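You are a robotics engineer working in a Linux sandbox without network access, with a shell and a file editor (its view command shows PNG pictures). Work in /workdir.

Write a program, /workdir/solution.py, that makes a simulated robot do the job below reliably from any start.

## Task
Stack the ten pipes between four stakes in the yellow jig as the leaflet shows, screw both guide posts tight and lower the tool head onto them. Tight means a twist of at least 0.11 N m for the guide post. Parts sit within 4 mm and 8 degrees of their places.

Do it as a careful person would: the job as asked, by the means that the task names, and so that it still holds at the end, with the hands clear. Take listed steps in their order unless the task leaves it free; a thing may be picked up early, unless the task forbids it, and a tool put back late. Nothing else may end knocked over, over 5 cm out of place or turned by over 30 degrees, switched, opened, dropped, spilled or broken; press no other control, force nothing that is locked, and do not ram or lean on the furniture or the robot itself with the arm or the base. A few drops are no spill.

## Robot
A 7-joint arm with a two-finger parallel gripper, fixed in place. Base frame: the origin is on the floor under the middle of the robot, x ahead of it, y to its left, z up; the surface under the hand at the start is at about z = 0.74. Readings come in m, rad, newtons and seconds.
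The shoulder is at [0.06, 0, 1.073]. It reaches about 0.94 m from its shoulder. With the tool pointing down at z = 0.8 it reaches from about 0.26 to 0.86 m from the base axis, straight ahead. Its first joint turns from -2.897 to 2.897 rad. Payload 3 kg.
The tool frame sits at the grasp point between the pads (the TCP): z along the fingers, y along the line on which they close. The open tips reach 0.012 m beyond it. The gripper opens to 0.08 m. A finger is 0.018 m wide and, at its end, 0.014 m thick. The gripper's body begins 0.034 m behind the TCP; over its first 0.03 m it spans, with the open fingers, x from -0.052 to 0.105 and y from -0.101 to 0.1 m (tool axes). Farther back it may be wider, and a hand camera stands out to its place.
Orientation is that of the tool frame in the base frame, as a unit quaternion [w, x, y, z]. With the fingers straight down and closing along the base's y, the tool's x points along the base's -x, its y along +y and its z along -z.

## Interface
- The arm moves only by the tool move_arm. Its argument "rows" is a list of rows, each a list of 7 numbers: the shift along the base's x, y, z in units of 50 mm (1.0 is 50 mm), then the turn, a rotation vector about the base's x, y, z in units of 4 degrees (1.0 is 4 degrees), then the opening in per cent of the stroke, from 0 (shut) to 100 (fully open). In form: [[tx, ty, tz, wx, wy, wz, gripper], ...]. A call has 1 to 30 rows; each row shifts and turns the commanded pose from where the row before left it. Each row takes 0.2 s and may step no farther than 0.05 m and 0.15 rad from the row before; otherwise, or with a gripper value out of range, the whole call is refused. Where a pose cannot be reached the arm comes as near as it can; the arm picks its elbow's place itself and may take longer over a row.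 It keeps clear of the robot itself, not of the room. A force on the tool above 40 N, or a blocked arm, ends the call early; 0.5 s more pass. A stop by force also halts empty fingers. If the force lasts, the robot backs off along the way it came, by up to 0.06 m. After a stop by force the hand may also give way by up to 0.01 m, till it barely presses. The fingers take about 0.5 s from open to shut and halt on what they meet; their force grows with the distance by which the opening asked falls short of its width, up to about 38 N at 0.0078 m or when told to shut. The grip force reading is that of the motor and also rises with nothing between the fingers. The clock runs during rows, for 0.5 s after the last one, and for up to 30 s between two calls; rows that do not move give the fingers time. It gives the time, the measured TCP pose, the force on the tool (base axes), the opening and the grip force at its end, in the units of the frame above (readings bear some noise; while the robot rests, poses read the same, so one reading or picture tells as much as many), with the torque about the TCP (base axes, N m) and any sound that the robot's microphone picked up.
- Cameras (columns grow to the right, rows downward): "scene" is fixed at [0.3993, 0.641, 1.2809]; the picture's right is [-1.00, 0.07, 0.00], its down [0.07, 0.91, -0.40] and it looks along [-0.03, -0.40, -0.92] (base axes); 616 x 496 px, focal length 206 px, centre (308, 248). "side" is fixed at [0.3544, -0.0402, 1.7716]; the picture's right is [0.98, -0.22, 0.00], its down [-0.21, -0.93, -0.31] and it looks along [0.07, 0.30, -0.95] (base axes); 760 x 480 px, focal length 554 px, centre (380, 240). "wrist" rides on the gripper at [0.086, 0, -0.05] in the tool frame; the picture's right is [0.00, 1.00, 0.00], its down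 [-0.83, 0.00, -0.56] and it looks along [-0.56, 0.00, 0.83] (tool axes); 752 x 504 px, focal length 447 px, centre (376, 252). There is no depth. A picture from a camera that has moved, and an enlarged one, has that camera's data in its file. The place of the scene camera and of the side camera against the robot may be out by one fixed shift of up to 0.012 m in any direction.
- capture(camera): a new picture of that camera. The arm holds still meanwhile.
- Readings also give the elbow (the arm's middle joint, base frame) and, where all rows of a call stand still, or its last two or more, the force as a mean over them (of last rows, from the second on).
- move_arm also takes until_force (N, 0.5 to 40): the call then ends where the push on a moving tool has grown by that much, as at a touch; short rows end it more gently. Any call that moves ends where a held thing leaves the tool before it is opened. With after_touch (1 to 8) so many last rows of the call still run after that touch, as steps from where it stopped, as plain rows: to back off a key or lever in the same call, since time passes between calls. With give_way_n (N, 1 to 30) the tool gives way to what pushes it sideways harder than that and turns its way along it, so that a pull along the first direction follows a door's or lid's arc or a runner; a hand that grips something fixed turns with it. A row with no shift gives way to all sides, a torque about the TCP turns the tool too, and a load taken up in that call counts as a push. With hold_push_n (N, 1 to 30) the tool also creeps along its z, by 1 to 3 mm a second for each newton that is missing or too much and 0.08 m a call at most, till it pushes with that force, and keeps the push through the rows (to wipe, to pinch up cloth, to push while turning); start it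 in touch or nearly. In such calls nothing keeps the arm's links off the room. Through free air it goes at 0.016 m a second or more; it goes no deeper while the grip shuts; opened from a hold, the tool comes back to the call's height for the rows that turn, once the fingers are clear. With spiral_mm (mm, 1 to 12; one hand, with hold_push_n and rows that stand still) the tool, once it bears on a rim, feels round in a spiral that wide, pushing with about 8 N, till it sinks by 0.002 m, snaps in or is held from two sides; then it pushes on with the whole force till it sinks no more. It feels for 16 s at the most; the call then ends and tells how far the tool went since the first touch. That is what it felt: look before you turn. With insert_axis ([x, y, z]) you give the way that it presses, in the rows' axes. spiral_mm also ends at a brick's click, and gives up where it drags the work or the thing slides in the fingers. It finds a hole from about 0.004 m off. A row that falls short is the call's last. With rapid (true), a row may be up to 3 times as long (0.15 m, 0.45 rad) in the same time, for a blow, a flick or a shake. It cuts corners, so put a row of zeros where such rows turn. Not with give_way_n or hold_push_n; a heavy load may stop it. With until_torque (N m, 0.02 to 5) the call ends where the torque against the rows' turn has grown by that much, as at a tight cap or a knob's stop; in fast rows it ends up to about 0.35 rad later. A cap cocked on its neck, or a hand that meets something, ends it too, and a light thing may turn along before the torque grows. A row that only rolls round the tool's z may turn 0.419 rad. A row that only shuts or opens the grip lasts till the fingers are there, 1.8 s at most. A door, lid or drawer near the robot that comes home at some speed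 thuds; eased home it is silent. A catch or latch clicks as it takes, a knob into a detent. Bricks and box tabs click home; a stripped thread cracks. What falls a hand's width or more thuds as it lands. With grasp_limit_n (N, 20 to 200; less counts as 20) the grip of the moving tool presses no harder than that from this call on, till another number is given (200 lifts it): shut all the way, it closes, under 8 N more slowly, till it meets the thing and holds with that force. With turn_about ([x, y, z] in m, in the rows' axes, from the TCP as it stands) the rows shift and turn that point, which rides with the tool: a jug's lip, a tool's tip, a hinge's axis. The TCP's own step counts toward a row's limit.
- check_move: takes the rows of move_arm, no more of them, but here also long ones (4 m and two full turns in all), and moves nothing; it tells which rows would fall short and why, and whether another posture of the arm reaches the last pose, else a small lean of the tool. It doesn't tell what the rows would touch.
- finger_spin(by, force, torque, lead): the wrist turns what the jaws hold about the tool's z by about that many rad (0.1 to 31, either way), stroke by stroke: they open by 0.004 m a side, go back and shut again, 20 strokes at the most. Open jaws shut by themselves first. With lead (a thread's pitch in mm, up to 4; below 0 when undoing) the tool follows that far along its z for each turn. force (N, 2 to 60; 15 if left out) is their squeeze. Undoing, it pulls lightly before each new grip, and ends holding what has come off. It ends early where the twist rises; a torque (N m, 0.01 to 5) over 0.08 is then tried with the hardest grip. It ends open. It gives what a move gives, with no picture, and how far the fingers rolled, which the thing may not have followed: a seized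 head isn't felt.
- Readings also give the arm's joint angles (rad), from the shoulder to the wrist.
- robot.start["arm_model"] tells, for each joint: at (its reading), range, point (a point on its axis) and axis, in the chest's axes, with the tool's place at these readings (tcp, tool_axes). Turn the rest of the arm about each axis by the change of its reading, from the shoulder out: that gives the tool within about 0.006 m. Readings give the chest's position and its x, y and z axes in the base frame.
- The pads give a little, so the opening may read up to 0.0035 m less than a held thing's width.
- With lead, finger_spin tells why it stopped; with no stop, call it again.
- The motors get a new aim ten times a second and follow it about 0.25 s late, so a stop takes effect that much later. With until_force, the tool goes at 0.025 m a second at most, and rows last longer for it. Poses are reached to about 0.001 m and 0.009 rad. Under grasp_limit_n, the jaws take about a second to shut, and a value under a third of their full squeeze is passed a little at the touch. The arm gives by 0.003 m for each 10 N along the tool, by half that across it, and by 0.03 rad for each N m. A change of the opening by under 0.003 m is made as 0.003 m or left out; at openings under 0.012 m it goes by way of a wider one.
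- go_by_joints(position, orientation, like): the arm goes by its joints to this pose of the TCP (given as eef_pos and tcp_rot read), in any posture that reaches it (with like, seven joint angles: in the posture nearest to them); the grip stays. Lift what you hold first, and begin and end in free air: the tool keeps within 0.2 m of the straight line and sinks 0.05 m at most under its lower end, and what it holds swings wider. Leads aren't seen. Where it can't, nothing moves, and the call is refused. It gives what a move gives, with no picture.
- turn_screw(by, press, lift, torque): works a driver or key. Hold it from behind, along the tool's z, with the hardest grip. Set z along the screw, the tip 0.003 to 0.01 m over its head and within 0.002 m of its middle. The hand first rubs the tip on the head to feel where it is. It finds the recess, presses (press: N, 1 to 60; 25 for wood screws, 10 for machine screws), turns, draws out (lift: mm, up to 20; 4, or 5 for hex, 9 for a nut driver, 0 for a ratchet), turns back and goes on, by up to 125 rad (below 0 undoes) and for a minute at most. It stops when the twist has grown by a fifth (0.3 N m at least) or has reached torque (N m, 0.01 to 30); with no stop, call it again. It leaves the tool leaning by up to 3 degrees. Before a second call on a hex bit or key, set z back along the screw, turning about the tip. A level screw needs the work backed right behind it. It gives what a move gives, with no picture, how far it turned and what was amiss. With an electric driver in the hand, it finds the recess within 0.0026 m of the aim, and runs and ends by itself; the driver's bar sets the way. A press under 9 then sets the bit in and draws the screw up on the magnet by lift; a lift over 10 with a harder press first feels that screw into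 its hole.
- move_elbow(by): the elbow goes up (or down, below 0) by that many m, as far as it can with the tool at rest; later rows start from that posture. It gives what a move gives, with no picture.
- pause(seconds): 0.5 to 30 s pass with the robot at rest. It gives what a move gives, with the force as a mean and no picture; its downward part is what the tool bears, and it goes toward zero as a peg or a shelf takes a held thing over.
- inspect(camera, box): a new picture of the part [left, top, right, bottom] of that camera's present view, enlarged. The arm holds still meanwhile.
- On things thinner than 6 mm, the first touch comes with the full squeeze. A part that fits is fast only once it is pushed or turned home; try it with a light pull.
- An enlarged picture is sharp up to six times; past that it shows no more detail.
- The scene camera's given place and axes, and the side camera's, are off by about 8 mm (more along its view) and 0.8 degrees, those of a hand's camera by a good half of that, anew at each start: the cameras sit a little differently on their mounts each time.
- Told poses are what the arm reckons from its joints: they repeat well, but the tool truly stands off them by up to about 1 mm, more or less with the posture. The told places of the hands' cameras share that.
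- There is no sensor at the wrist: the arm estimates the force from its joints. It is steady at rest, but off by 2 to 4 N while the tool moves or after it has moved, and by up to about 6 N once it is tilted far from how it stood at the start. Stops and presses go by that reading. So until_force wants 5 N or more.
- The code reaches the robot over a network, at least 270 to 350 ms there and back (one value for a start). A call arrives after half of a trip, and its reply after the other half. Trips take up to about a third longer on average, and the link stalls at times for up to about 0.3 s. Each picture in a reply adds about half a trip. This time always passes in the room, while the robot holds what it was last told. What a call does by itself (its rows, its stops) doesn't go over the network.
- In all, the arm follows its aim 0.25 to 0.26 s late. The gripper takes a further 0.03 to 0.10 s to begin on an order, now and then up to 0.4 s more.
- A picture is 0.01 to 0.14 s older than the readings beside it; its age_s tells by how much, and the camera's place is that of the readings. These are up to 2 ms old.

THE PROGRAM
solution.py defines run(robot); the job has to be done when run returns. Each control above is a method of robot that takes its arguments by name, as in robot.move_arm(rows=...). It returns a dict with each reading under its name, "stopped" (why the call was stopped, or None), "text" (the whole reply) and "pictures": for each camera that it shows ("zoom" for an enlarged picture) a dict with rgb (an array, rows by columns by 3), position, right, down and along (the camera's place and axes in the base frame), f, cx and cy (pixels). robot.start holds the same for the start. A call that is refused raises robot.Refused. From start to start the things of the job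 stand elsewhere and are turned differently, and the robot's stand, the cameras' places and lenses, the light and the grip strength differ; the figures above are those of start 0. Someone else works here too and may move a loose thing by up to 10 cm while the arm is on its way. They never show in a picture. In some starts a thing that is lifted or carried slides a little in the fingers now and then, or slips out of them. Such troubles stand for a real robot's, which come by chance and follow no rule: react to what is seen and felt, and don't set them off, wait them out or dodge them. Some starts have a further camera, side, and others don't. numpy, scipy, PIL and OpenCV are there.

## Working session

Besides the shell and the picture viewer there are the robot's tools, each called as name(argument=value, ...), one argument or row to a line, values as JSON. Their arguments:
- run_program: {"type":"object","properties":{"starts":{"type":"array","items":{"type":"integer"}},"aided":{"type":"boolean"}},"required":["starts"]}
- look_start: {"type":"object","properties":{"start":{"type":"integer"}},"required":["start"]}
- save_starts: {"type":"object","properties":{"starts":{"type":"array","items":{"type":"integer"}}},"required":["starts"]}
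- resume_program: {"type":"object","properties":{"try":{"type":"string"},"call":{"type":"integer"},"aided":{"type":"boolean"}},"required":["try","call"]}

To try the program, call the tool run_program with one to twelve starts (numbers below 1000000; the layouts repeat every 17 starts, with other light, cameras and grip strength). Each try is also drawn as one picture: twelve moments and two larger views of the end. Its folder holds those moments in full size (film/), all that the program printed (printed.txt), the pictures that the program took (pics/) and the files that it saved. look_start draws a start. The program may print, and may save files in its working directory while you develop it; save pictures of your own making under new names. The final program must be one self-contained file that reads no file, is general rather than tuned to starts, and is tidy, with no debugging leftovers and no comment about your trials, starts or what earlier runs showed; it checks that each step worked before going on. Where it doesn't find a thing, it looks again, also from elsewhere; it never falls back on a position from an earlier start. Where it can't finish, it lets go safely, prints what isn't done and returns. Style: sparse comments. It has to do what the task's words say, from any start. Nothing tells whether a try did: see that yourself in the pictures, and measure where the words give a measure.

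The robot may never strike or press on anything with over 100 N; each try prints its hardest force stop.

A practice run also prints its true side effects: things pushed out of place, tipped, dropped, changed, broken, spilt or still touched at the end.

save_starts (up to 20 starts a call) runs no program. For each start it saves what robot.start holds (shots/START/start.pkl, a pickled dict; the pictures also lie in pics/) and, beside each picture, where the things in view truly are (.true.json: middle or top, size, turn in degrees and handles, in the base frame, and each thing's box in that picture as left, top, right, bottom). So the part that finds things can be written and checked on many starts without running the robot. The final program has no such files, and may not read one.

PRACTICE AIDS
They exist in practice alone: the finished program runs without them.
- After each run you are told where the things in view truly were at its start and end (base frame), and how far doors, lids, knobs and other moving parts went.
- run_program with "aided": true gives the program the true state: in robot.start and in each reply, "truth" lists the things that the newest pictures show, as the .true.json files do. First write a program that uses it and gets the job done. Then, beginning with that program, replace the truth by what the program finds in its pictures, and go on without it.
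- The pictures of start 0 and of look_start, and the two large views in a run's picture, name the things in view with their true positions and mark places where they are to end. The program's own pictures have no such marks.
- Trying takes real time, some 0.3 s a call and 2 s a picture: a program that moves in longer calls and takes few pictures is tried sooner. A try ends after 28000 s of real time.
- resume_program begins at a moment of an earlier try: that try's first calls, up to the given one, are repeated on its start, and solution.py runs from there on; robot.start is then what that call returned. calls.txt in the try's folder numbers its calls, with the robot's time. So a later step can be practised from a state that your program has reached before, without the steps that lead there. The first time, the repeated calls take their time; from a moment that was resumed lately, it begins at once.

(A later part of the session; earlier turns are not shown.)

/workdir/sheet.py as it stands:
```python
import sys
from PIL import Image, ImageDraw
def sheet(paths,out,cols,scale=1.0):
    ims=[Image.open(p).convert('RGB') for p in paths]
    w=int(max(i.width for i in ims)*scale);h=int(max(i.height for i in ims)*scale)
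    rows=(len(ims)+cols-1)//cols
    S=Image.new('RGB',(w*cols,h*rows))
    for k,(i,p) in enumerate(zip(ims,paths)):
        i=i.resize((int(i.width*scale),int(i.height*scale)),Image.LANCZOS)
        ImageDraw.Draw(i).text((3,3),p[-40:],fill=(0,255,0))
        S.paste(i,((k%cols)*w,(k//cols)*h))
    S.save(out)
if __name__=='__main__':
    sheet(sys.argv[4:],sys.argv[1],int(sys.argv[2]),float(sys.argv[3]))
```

View /workdir/v/a.png

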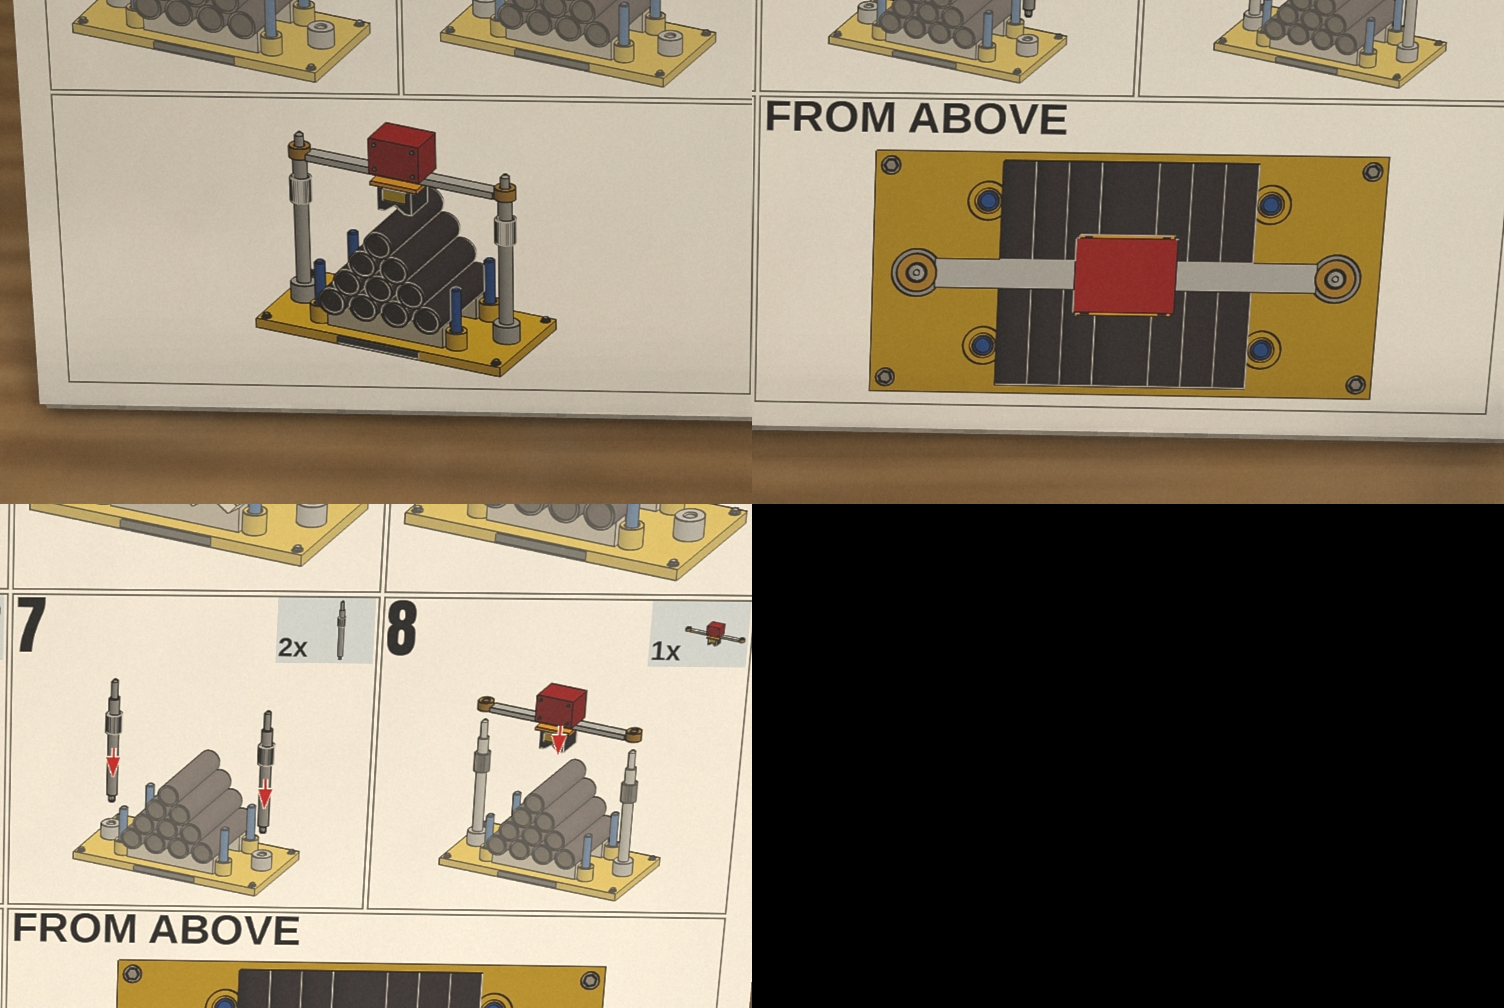

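View /workdir/v/b.png

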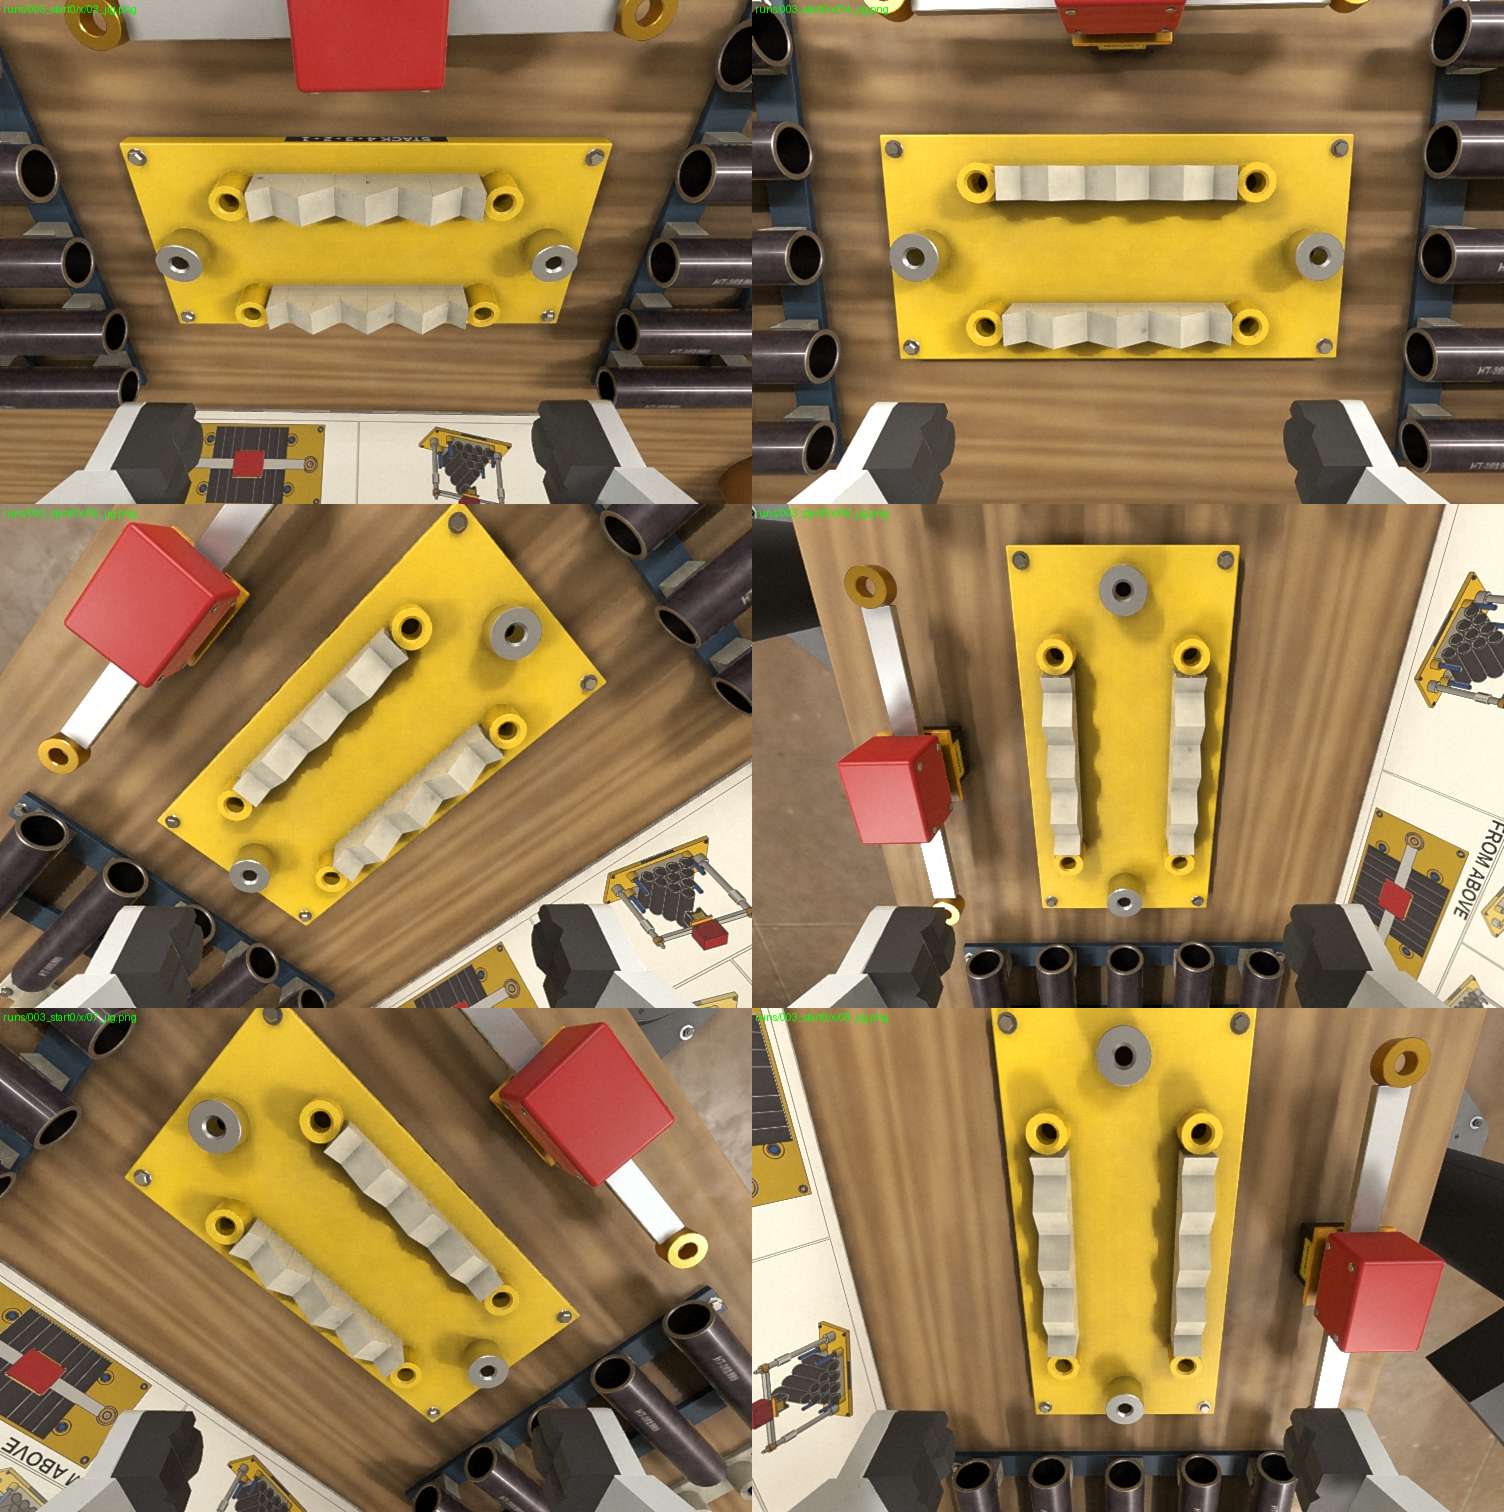

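```bash
cd /workdir; python3 sheet.py v/a.png 2 1 runs/003_start0/x/1[0-5]_*.png;python3 sheet.py v/b.png 3 0.8 runs/003_start0/x/{16,17,18,19,20,21,22,23,25}_*.png
```

```text
(no output)
```

View /workdir/v/a.png

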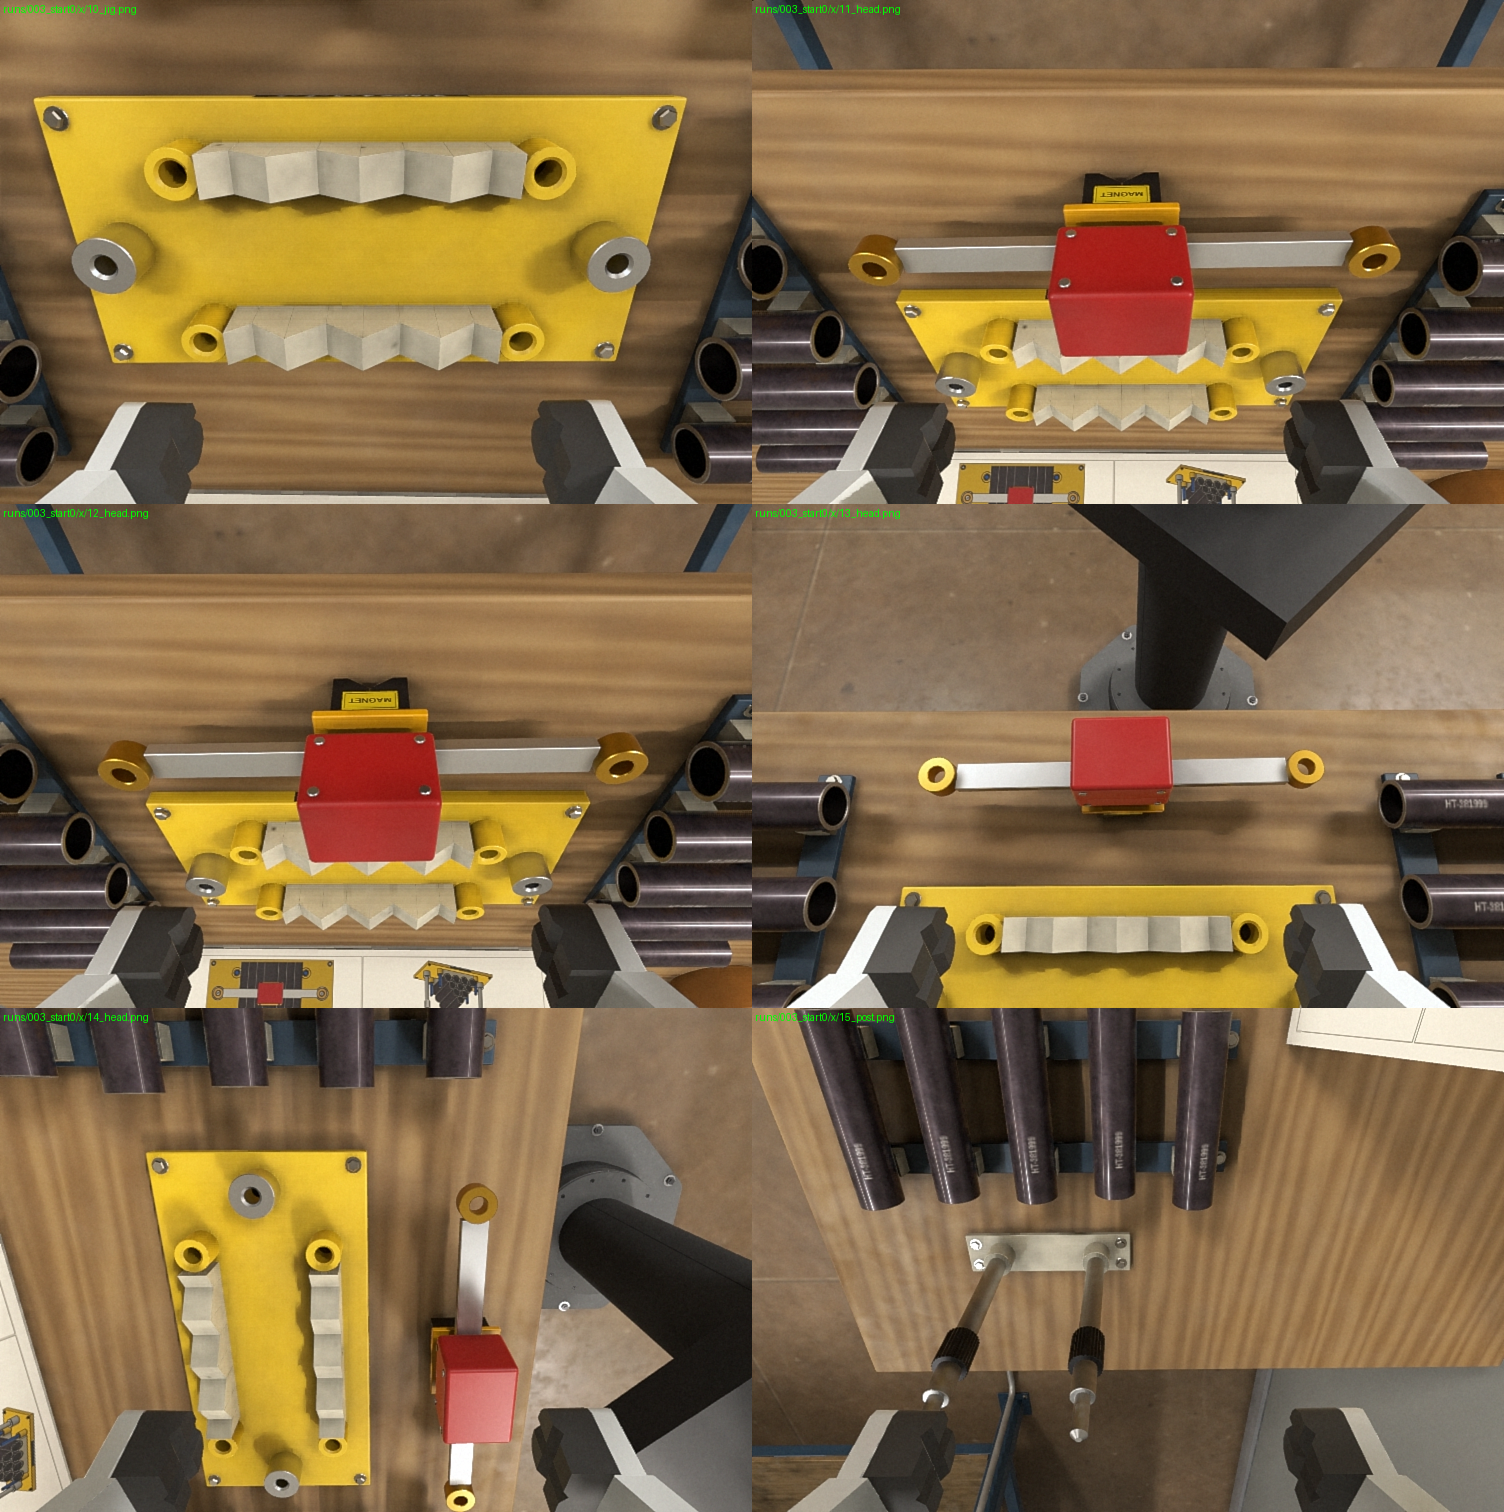

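View /workdir/v/b.png

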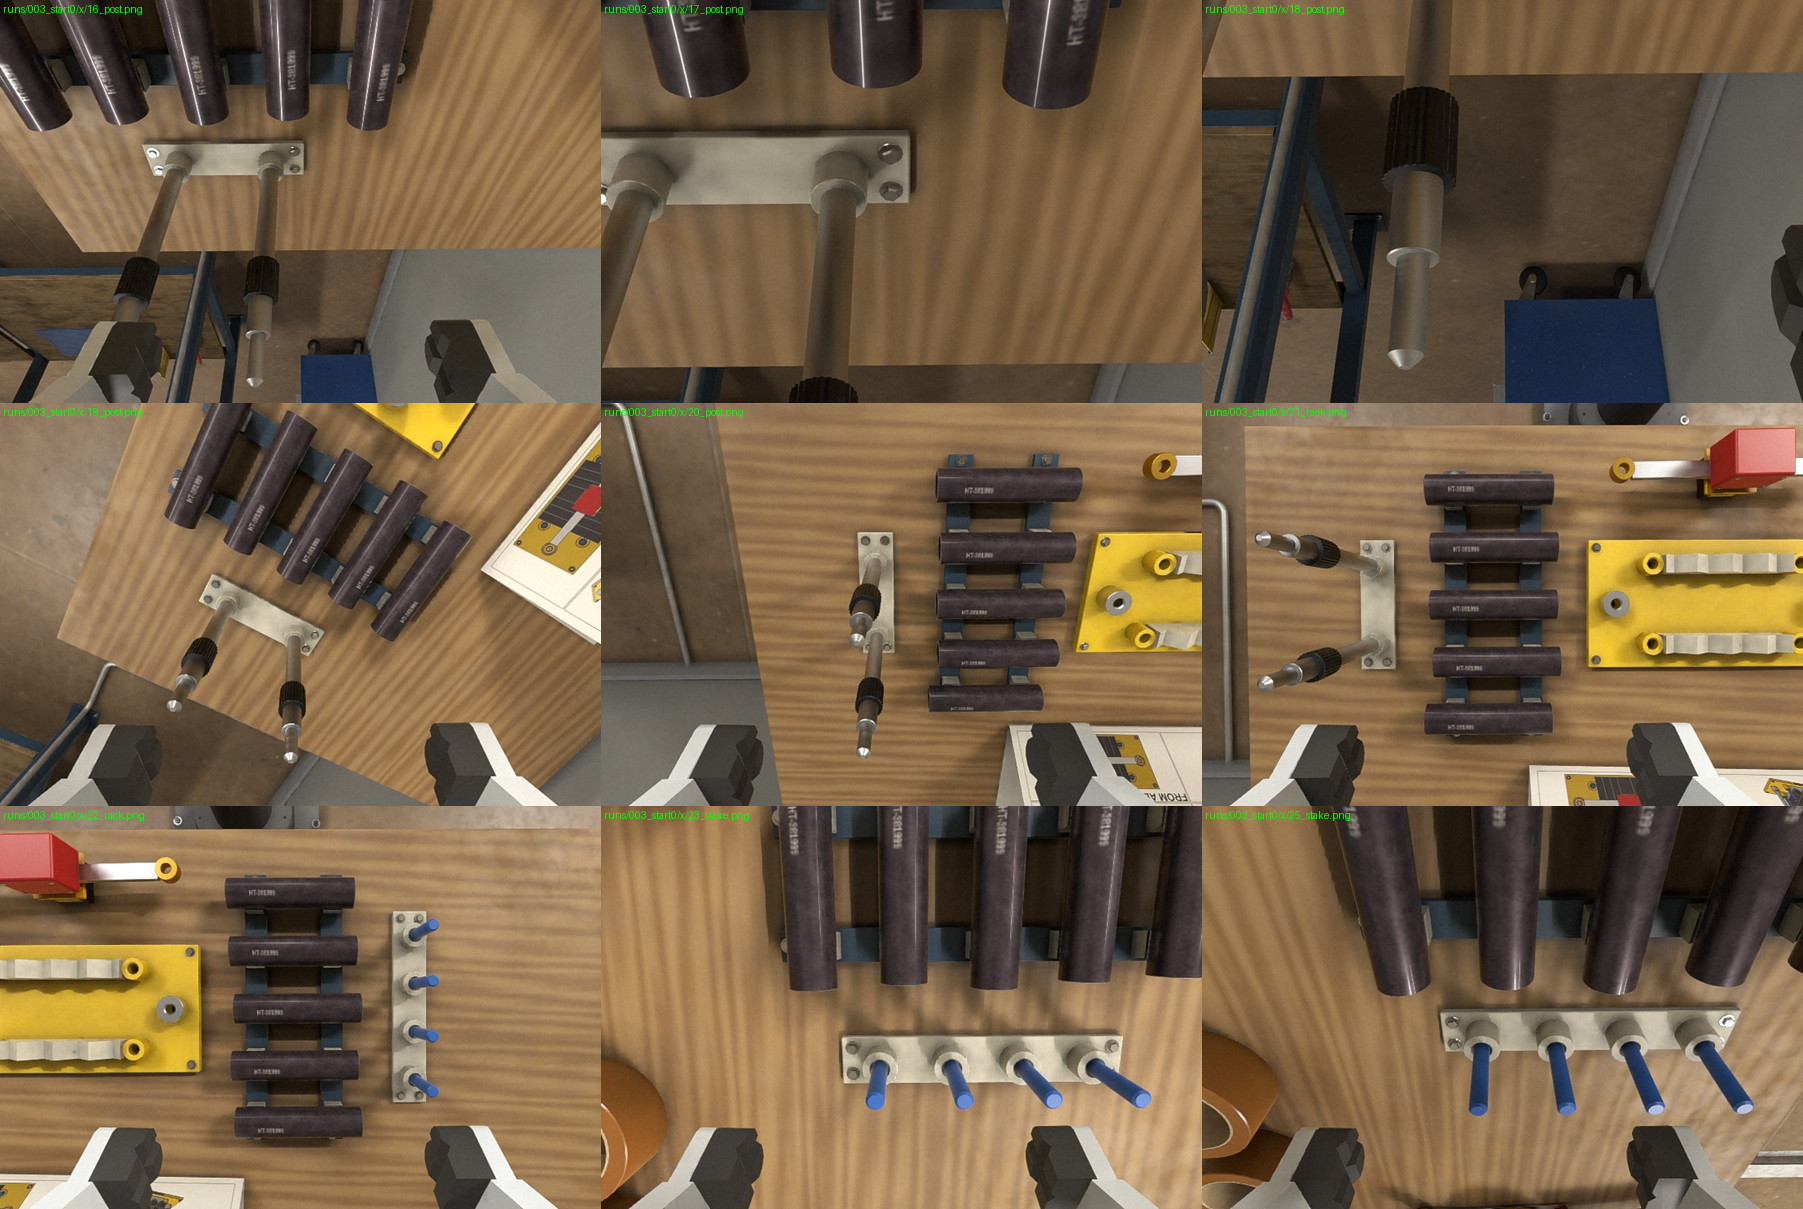

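```bash
cd /workdir; cat > meas.py <<'E'
import numpy as np, cv2, pickle
from scipy.spatial.transform import Rotation as Rot
from scipy.optimize import least_squares
class View:
    def __init__(s,pic):
        s.rgb=pic['rgb']; s.p0=np.array(pic['position'],float)
        R=np.stack([pic['right'],pic['down'],pic['along']],1).astype(float)
        u,_,vt=np.linalg.svd(R); s.R0=u@vt
        s.f,s.cx,s.cy=pic['f'],pic['cx'],pic['cy']
        s.img=cv2.GaussianBlur(s.rgb.astype(np.float32),(0,0),0.7)
        s.set(np.zeros(6))
    def set(s,c):
        s.p=s.p0+s.R0@c[:3]; s.R=s.R0@Rot.from_rotvec(c[3:6]).as_matrix()
        s.fs=1+(c[6] if len(c)>6 else 0); s.k=(c[7] if len(c)>7 else 0)
    def px(s,X):
        c=(np.asarray(X)-s.p)@s.R
        n=c[...,:2]/c[...,2:]
        n=n*(1+s.k*(n**2).sum(-1,keepdims=True))
        return n*s.f*s.fs+[s.cx-.5,s.cy-.5]
    def ray(s,uv):
        uv=np.asarray(uv,float); d=np.concatenate([(uv-[s.cx-.5,s.cy-.5])/s.f/s.fs,np.ones(uv.shape[:-1]+(1,))],-1)@s.R.T
        return d/np.linalg.norm(d,axis=-1,keepdims=True)
    def on(s,uv,z):
        d=s.ray(uv); return s.p+d*((z-s.p[2])/d[...,2:])
def tri(obs):
    A=np.zeros((3,3));b=np.zeros(3)
    for v,uv in obs:
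        d=v.ray(uv);M=np.eye(3)-np.outer(d,d);A+=M;b+=M@v.p
    return np.linalg.solve(A,b)
def circle(c,r,n=40):
    a=np.linspace(0,2*np.pi,n,endpoint=False); z=0*a
    return np.array(c)+r*np.stack([np.cos(a),np.sin(a),z],1), np.stack([-np.sin(a),np.cos(a),z],1)
def line(a,b,n=20):
    a,b=np.array(a,float),np.array(b,float); t=(np.arange(n)+.5)/n
    return a+t[:,None]*(b-a), np.tile((b-a)/np.linalg.norm(b-a),(n,1))
def cat(L): return np.concatenate([l[0] for l in L]),np.concatenate([l[1] for l in L])
def search(v,X,T,L):
    p=v.px(X); t=v.px(X+T*1e-4)-p; t/=np.linalg.norm(t,axis=1,keepdims=True)+1e-12; n=np.stack([t[:,1],-t[:,0]],1)
    s=np.arange(-L-1,L+1.01,.5)
    prof=0
    for k in(-1,0,1):
        g=(p[:,None]+s[None,:,None]*n[:,None]+k*t[:,None]).astype(np.float32)
        prof=prof+cv2.remap(v.img,g[...,0],g[...,1],cv2.INTER_LINEAR)/3
    G=np.linalg.norm(prof[:,2:]-prof[:,:-2],axis=2); s=s[1:-1]
    pk=np.zeros_like(G); pk[:,1:-1]=np.where((G[:,1:-1]>=G[:,2:])&(G[:,1:-1]>G[:,:-2]),G[:,1:-1],0)
    i=np.clip((pk*np.exp(-.5*(s/L)**2)).argmax(1),1,len(s)-2); k=np.arange(len(p))
    a,b,c=G[k,i-1],G[k,i],G[k,i+1]
    o=s[i]+.25*(a-c)/np.minimum(a-2*b+c,-1e-6)
    h,w=v.img.shape[:2]
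    ok=(pk[k,i]>6)&(p[:,0]>L+2)&(p[:,0]<w-L-3)&(p[:,1]>L+2)&(p[:,1]<h-L-3)
    return p+o[:,None]*n,n,ok
def fit(views,model,x0,Ls,sig=None,setc=None):
    x=np.array(x0,float)
    for L in Ls:
        if setc: setc(x)
        M=[search(v,*model(x,v),L) for v in views]
        def res(y):
            if setc: setc(y)
            r=[((v.px(model(y,v)[0])-q)*n).sum(1)[ok] for v,(q,n,ok) in zip(views,M)]
            if sig is not None: r.append((y-x0)/sig*.3)
            return np.concatenate(r)
        s=least_squares(res,x,loss='cauchy',f_scale=max(.3,L/5),x_scale=1e-3,max_nfev=15); x=s.x
        print(L,len(s.fun),np.median(abs(s.fun)).round(3))
    if setc: setc(x)
    return x
def draw(v,X,k=2,crop=None):
    im=cv2.resize(v.rgb[...,::-1],None,fx=k,fy=k,interpolation=cv2.INTER_CUBIC)
    for p in v.px(X):
        cv2.circle(im,tuple(np.round(((p+.5)*k-.5)*16).astype(int).tolist()),14,(255,0,255),-1,cv2.LINE_AA,4)
    if crop: im=im[crop[1]*k:crop[3]*k,crop[0]*k:crop[2]*k]
    return im
def Rz(a): return Rot.from_rotvec([0,0,a]).as_matrix()
E
cat > m1.py <<'E'
from meas import *
np.set_printoptions(precision=4,suppress=True,linewidth=150)
L=pickle.load(open('runs/003_start0/log.pkl','rb')); V=[View(l['pic']) for l in L]
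B=lambda X:(X-[0.4755,0.3235,0])@Rz(-np.pi/4)
print(B(tri([(V[3],(179,262)),(V[4],(162,257)),(V[10],(104,265))])))
print(B(tri([(V[3],(554,262)),(V[4],(568,256)),(V[10],(619,264))])))
print(B(tri([(V[3],(228,201)),(V[4],(224,181)),(V[10],(170,172))])))
print(B(tri([(V[3],(484,314)),(V[4],(498,326)),(V[10],(522,341))])))
print(B(tri([(V[3],(120,142)),(V[4],(128,135)),(V[10],(34,99))])))
print(B(tri([(V[3],(556,322)),(V[4],(585,357)),(V[10],(616,361))])))
E
python3 m1.py
```

```text
[0.1289 0.0027 0.7709]
[-0.1169  0.0017  0.7706]
[ 0.0886 -0.0427  0.7715]
[-0.0762  0.0451  0.7728]
[ 0.1547 -0.0708  0.7492]
[-0.1423  0.075   0.7495]
```

```bash
cd /workdir; cat > m2.py <<'E'
from meas import *
import sys
np.set_printoptions(precision=5,suppress=True,linewidth=150)
L=pickle.load(open('runs/003_start0/log.pkl','rb')); V=[View(l['pic']) for l in L]
views=[V[i] for i in (3,4,5,6,7,8,9,10,14)]
names='x y yaw z0 | a b bu bz br bi su sv sz sr si'.split()
def model(x,v):
    X,Y,yaw,z,a,b,bu,bz,br,bi,su,sv,sz,sr,si=x[8:]
    E=[line([-a,-b,0],[a,-b,0],50),line([-a,b,0],[a,b,0],50),line([a,-b,0],[a,b,0],25),line([-a,-b,0],[-a,b,0],25)]
    for s in(1,-1):
        E+=[circle([s*bu,0,bz],br),circle([s*bu,0,bz],bi,20)]
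        for t in(1,-1): E+=[circle([s*su,t*sv,sz],sr,24),circle([s*su,t*sv,sz],si,24)]
    P,T=cat(E);R=Rz(yaw)
    return P@R.T+[X,Y,z],T@R.T
def setc(x):
    for v in V: v.set(x[:8])
x0=np.r_[np.zeros(8),0.4755+.0057,0.3235-.0029,-np.pi/4,.7495,.1485,.073,.123,.0215,.015,.005,.0824,.044,.0225,.012,.007]
sig=np.r_[[.004]*3,[.01]*3,1e-6,1e-6,[.01]*4,[1e-5]*11]
x=fit(views,model,x0,[10,8,6,4],sig,setc)
sig[12:]=.003
x=fit(views,model,x,[4,3,2,2,2],sig,setc)
print(x)
sig[6:8]=.05
y=fit(views,model,x,[2,2],sig,setc)
print(y); setc(x)
np.save('cal003.npy',x)
cv2.imwrite('v/a.png',np.vstack([draw(V[10],model(x,None)[0],2,(0,60,752,400)),draw(V[4],model(x,None)[0],2,(0,100,752,400))]))
E
python3 m2.py
```

```text
10 4118 0.591
8 4134 0.326
6 4125 0.235
4 4106 0.223
4 4106 0.221
3 4102 0.213
2 4083 0.205
2 4082 0.202
2 4082 0.202
[ 0.00206 -0.00389 -0.00475 -0.00587  0.00213  0.00606 -0.       0.       0.47779  0.32069 -0.78731  0.7499   0.14996  0.07494  0.12392  0.02225
  0.01503  0.00506  0.08301  0.04495  0.02153  0.00608  0.00608]
2 4083 0.202
2 4082 0.201
[ 0.00202 -0.00371 -0.00424 -0.00528  0.00228  0.0059  -0.00272  0.00047  0.4778   0.32069 -0.78712  0.74993  0.15006  0.075    0.12397  0.02228
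  0.01503  0.00506  0.08304  0.04497  0.02157  0.00608  0.00608]
```

View /workdir/v/a.png

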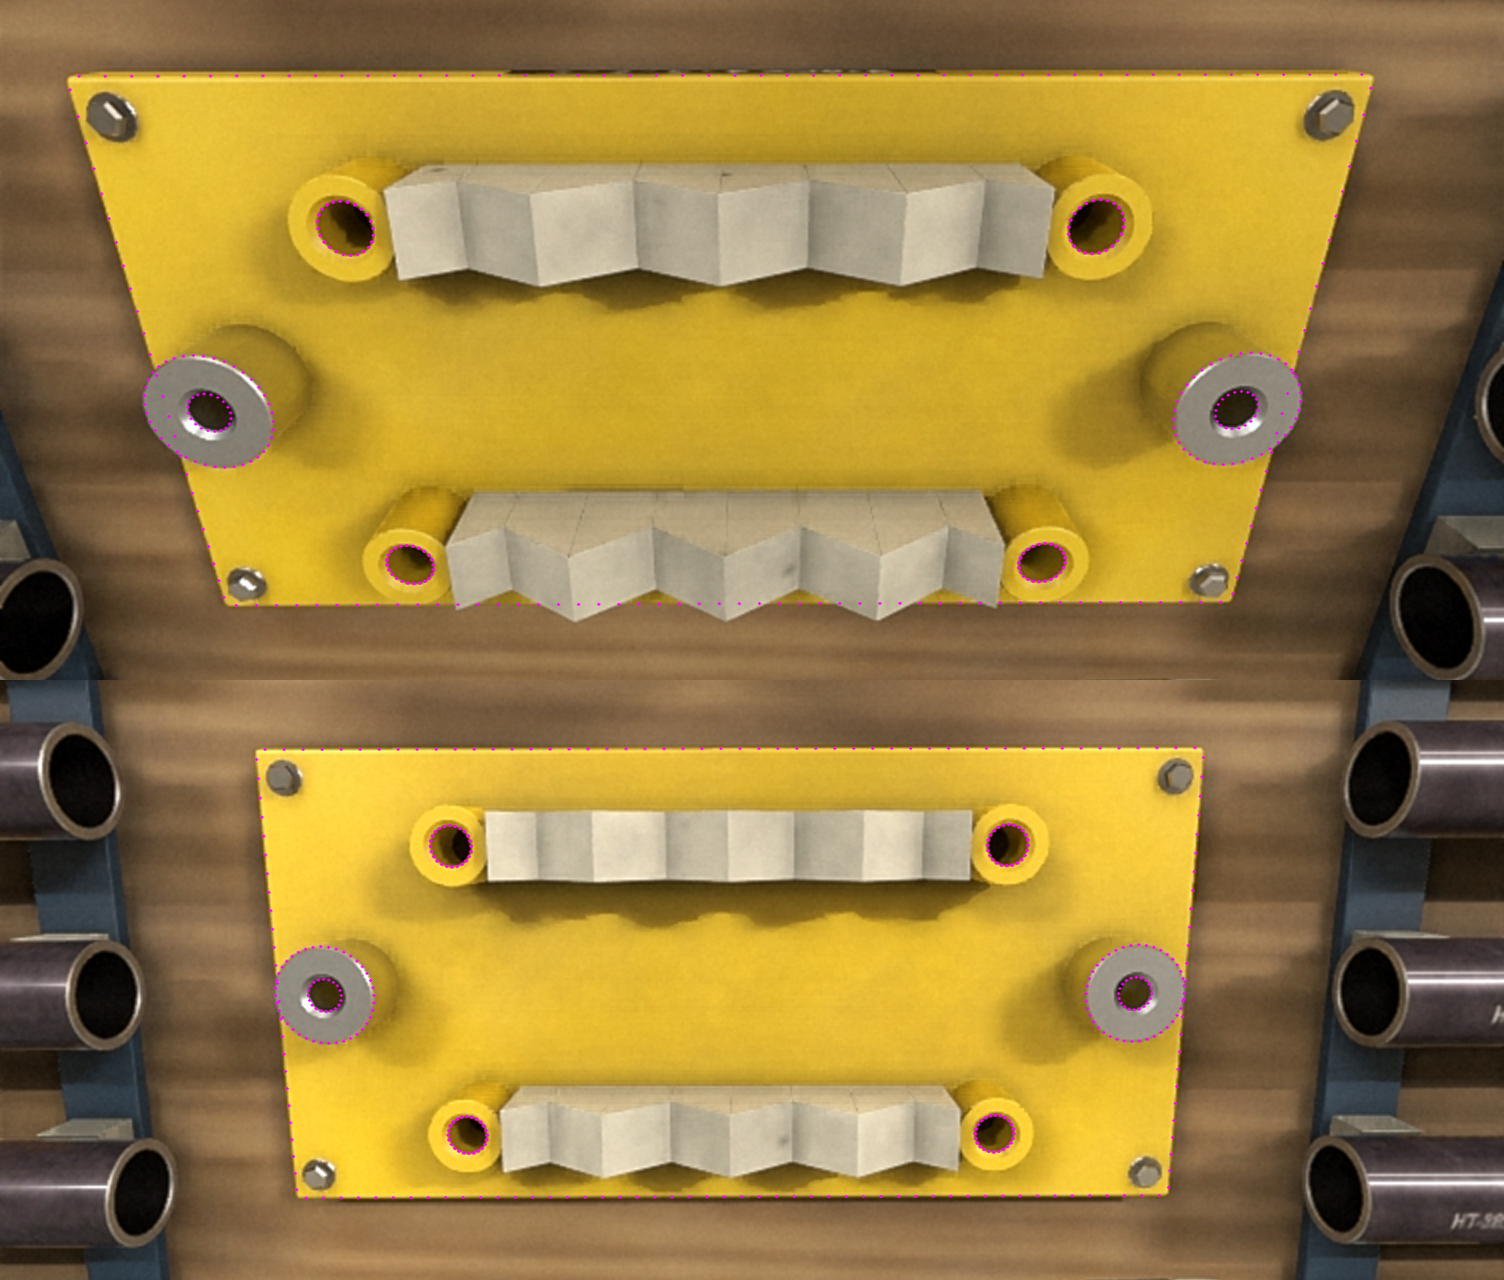

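```bash
cd /workdir; cat > m3.py <<'E'
from meas import *
np.set_printoptions(precision=4,suppress=True,linewidth=150)
L=pickle.load(open('runs/003_start0/log.pkl','rb')); V=[View(l['pic']) for l in L]
x=np.load('cal003.npy')
for v in V: v.set(x[:8])
O=np.array([x[8],x[9],0]);R=Rz(x[10])
def ortho(v,origin,ex,ey,xr,yr,s=0.0002,grid=0.01):
    a=np.arange(xr[0],xr[1],s);b=np.arange(yr[1],yr[0],-s)
    X=np.array(origin)+a[None,:,None]*np.array(ex)+b[:,None,None]*np.array(ey)
    p=v.px(X@R.T+O).astype(np.float32)
    im=cv2.remap(v.rgb[...,::-1].copy(),p[...,0],p[...,1],cv2.INTER_CUBIC)
    ov=im.copy()
    for g in np.arange(np.ceil(xr[0]/grid)*grid,xr[1],grid):
        c=int(round((g-xr[0])/s)); cv2.line(ov,(c,0),(c,im.shape[0]),(255,255,0),1); cv2.putText(im,f'{g*1000:.0f}',(c+2,10),0,.35,(0,255,0))
    for g in np.arange(np.ceil(yr[0]/grid)*grid,yr[1],grid):
        c=int(round((yr[1]-g)/s)); cv2.line(ov,(0,c),(im.shape[1],c),(255,255,0),1); cv2.putText(im,f'{g*1000:.0f}',(2,c-2),0,.35,(0,255,0))
    return cv2.addWeighted(im,.75,ov,.25,0)
if __name__=='__main__':
    a=ortho(V[11],[0,-0.055,0],[1,0,0],[0,0,1],(-.15,.15),(.74,.80))
    b=ortho(V[3],[0,0.035,0],[1,0,0],[0,0,1],(-.15,.15),(.74,.80))
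    B=lambda X:(X-O)@R
    print(B(tri([(V[11],(122,270)),(V[13],(184,271))])),B(tri([(V[11],(625,262)),(V[13],(554,263))])))
    c=ortho(V[11],[0,-0.147-.0225,0],[1,0,0],[0,0,1],(-.15,.15),(.73,.84))
    cv2.imwrite('v/a.png',np.vstack([a,b,c]))
    a=ortho(V[16],[0.4,0,0],[0,1,0],[0,0,1],(-.07,.07),(.73,.97))
    b=ortho(V[18],[0.4,0,0],[0,1,0],[0,0,1],(0.02,.07),(.73,.97))
    c=ortho(V[25],[-0.4,0,0],[0,1,0],[0,0,1],(0,.11),(.73,.97))
    cv2.imwrite('v/b.png',np.hstack([a,b,c]))
E
python3 m3.py
```

```text
[ 0.1205 -0.1449  0.7878] [-0.1276 -0.1499  0.7884]
```

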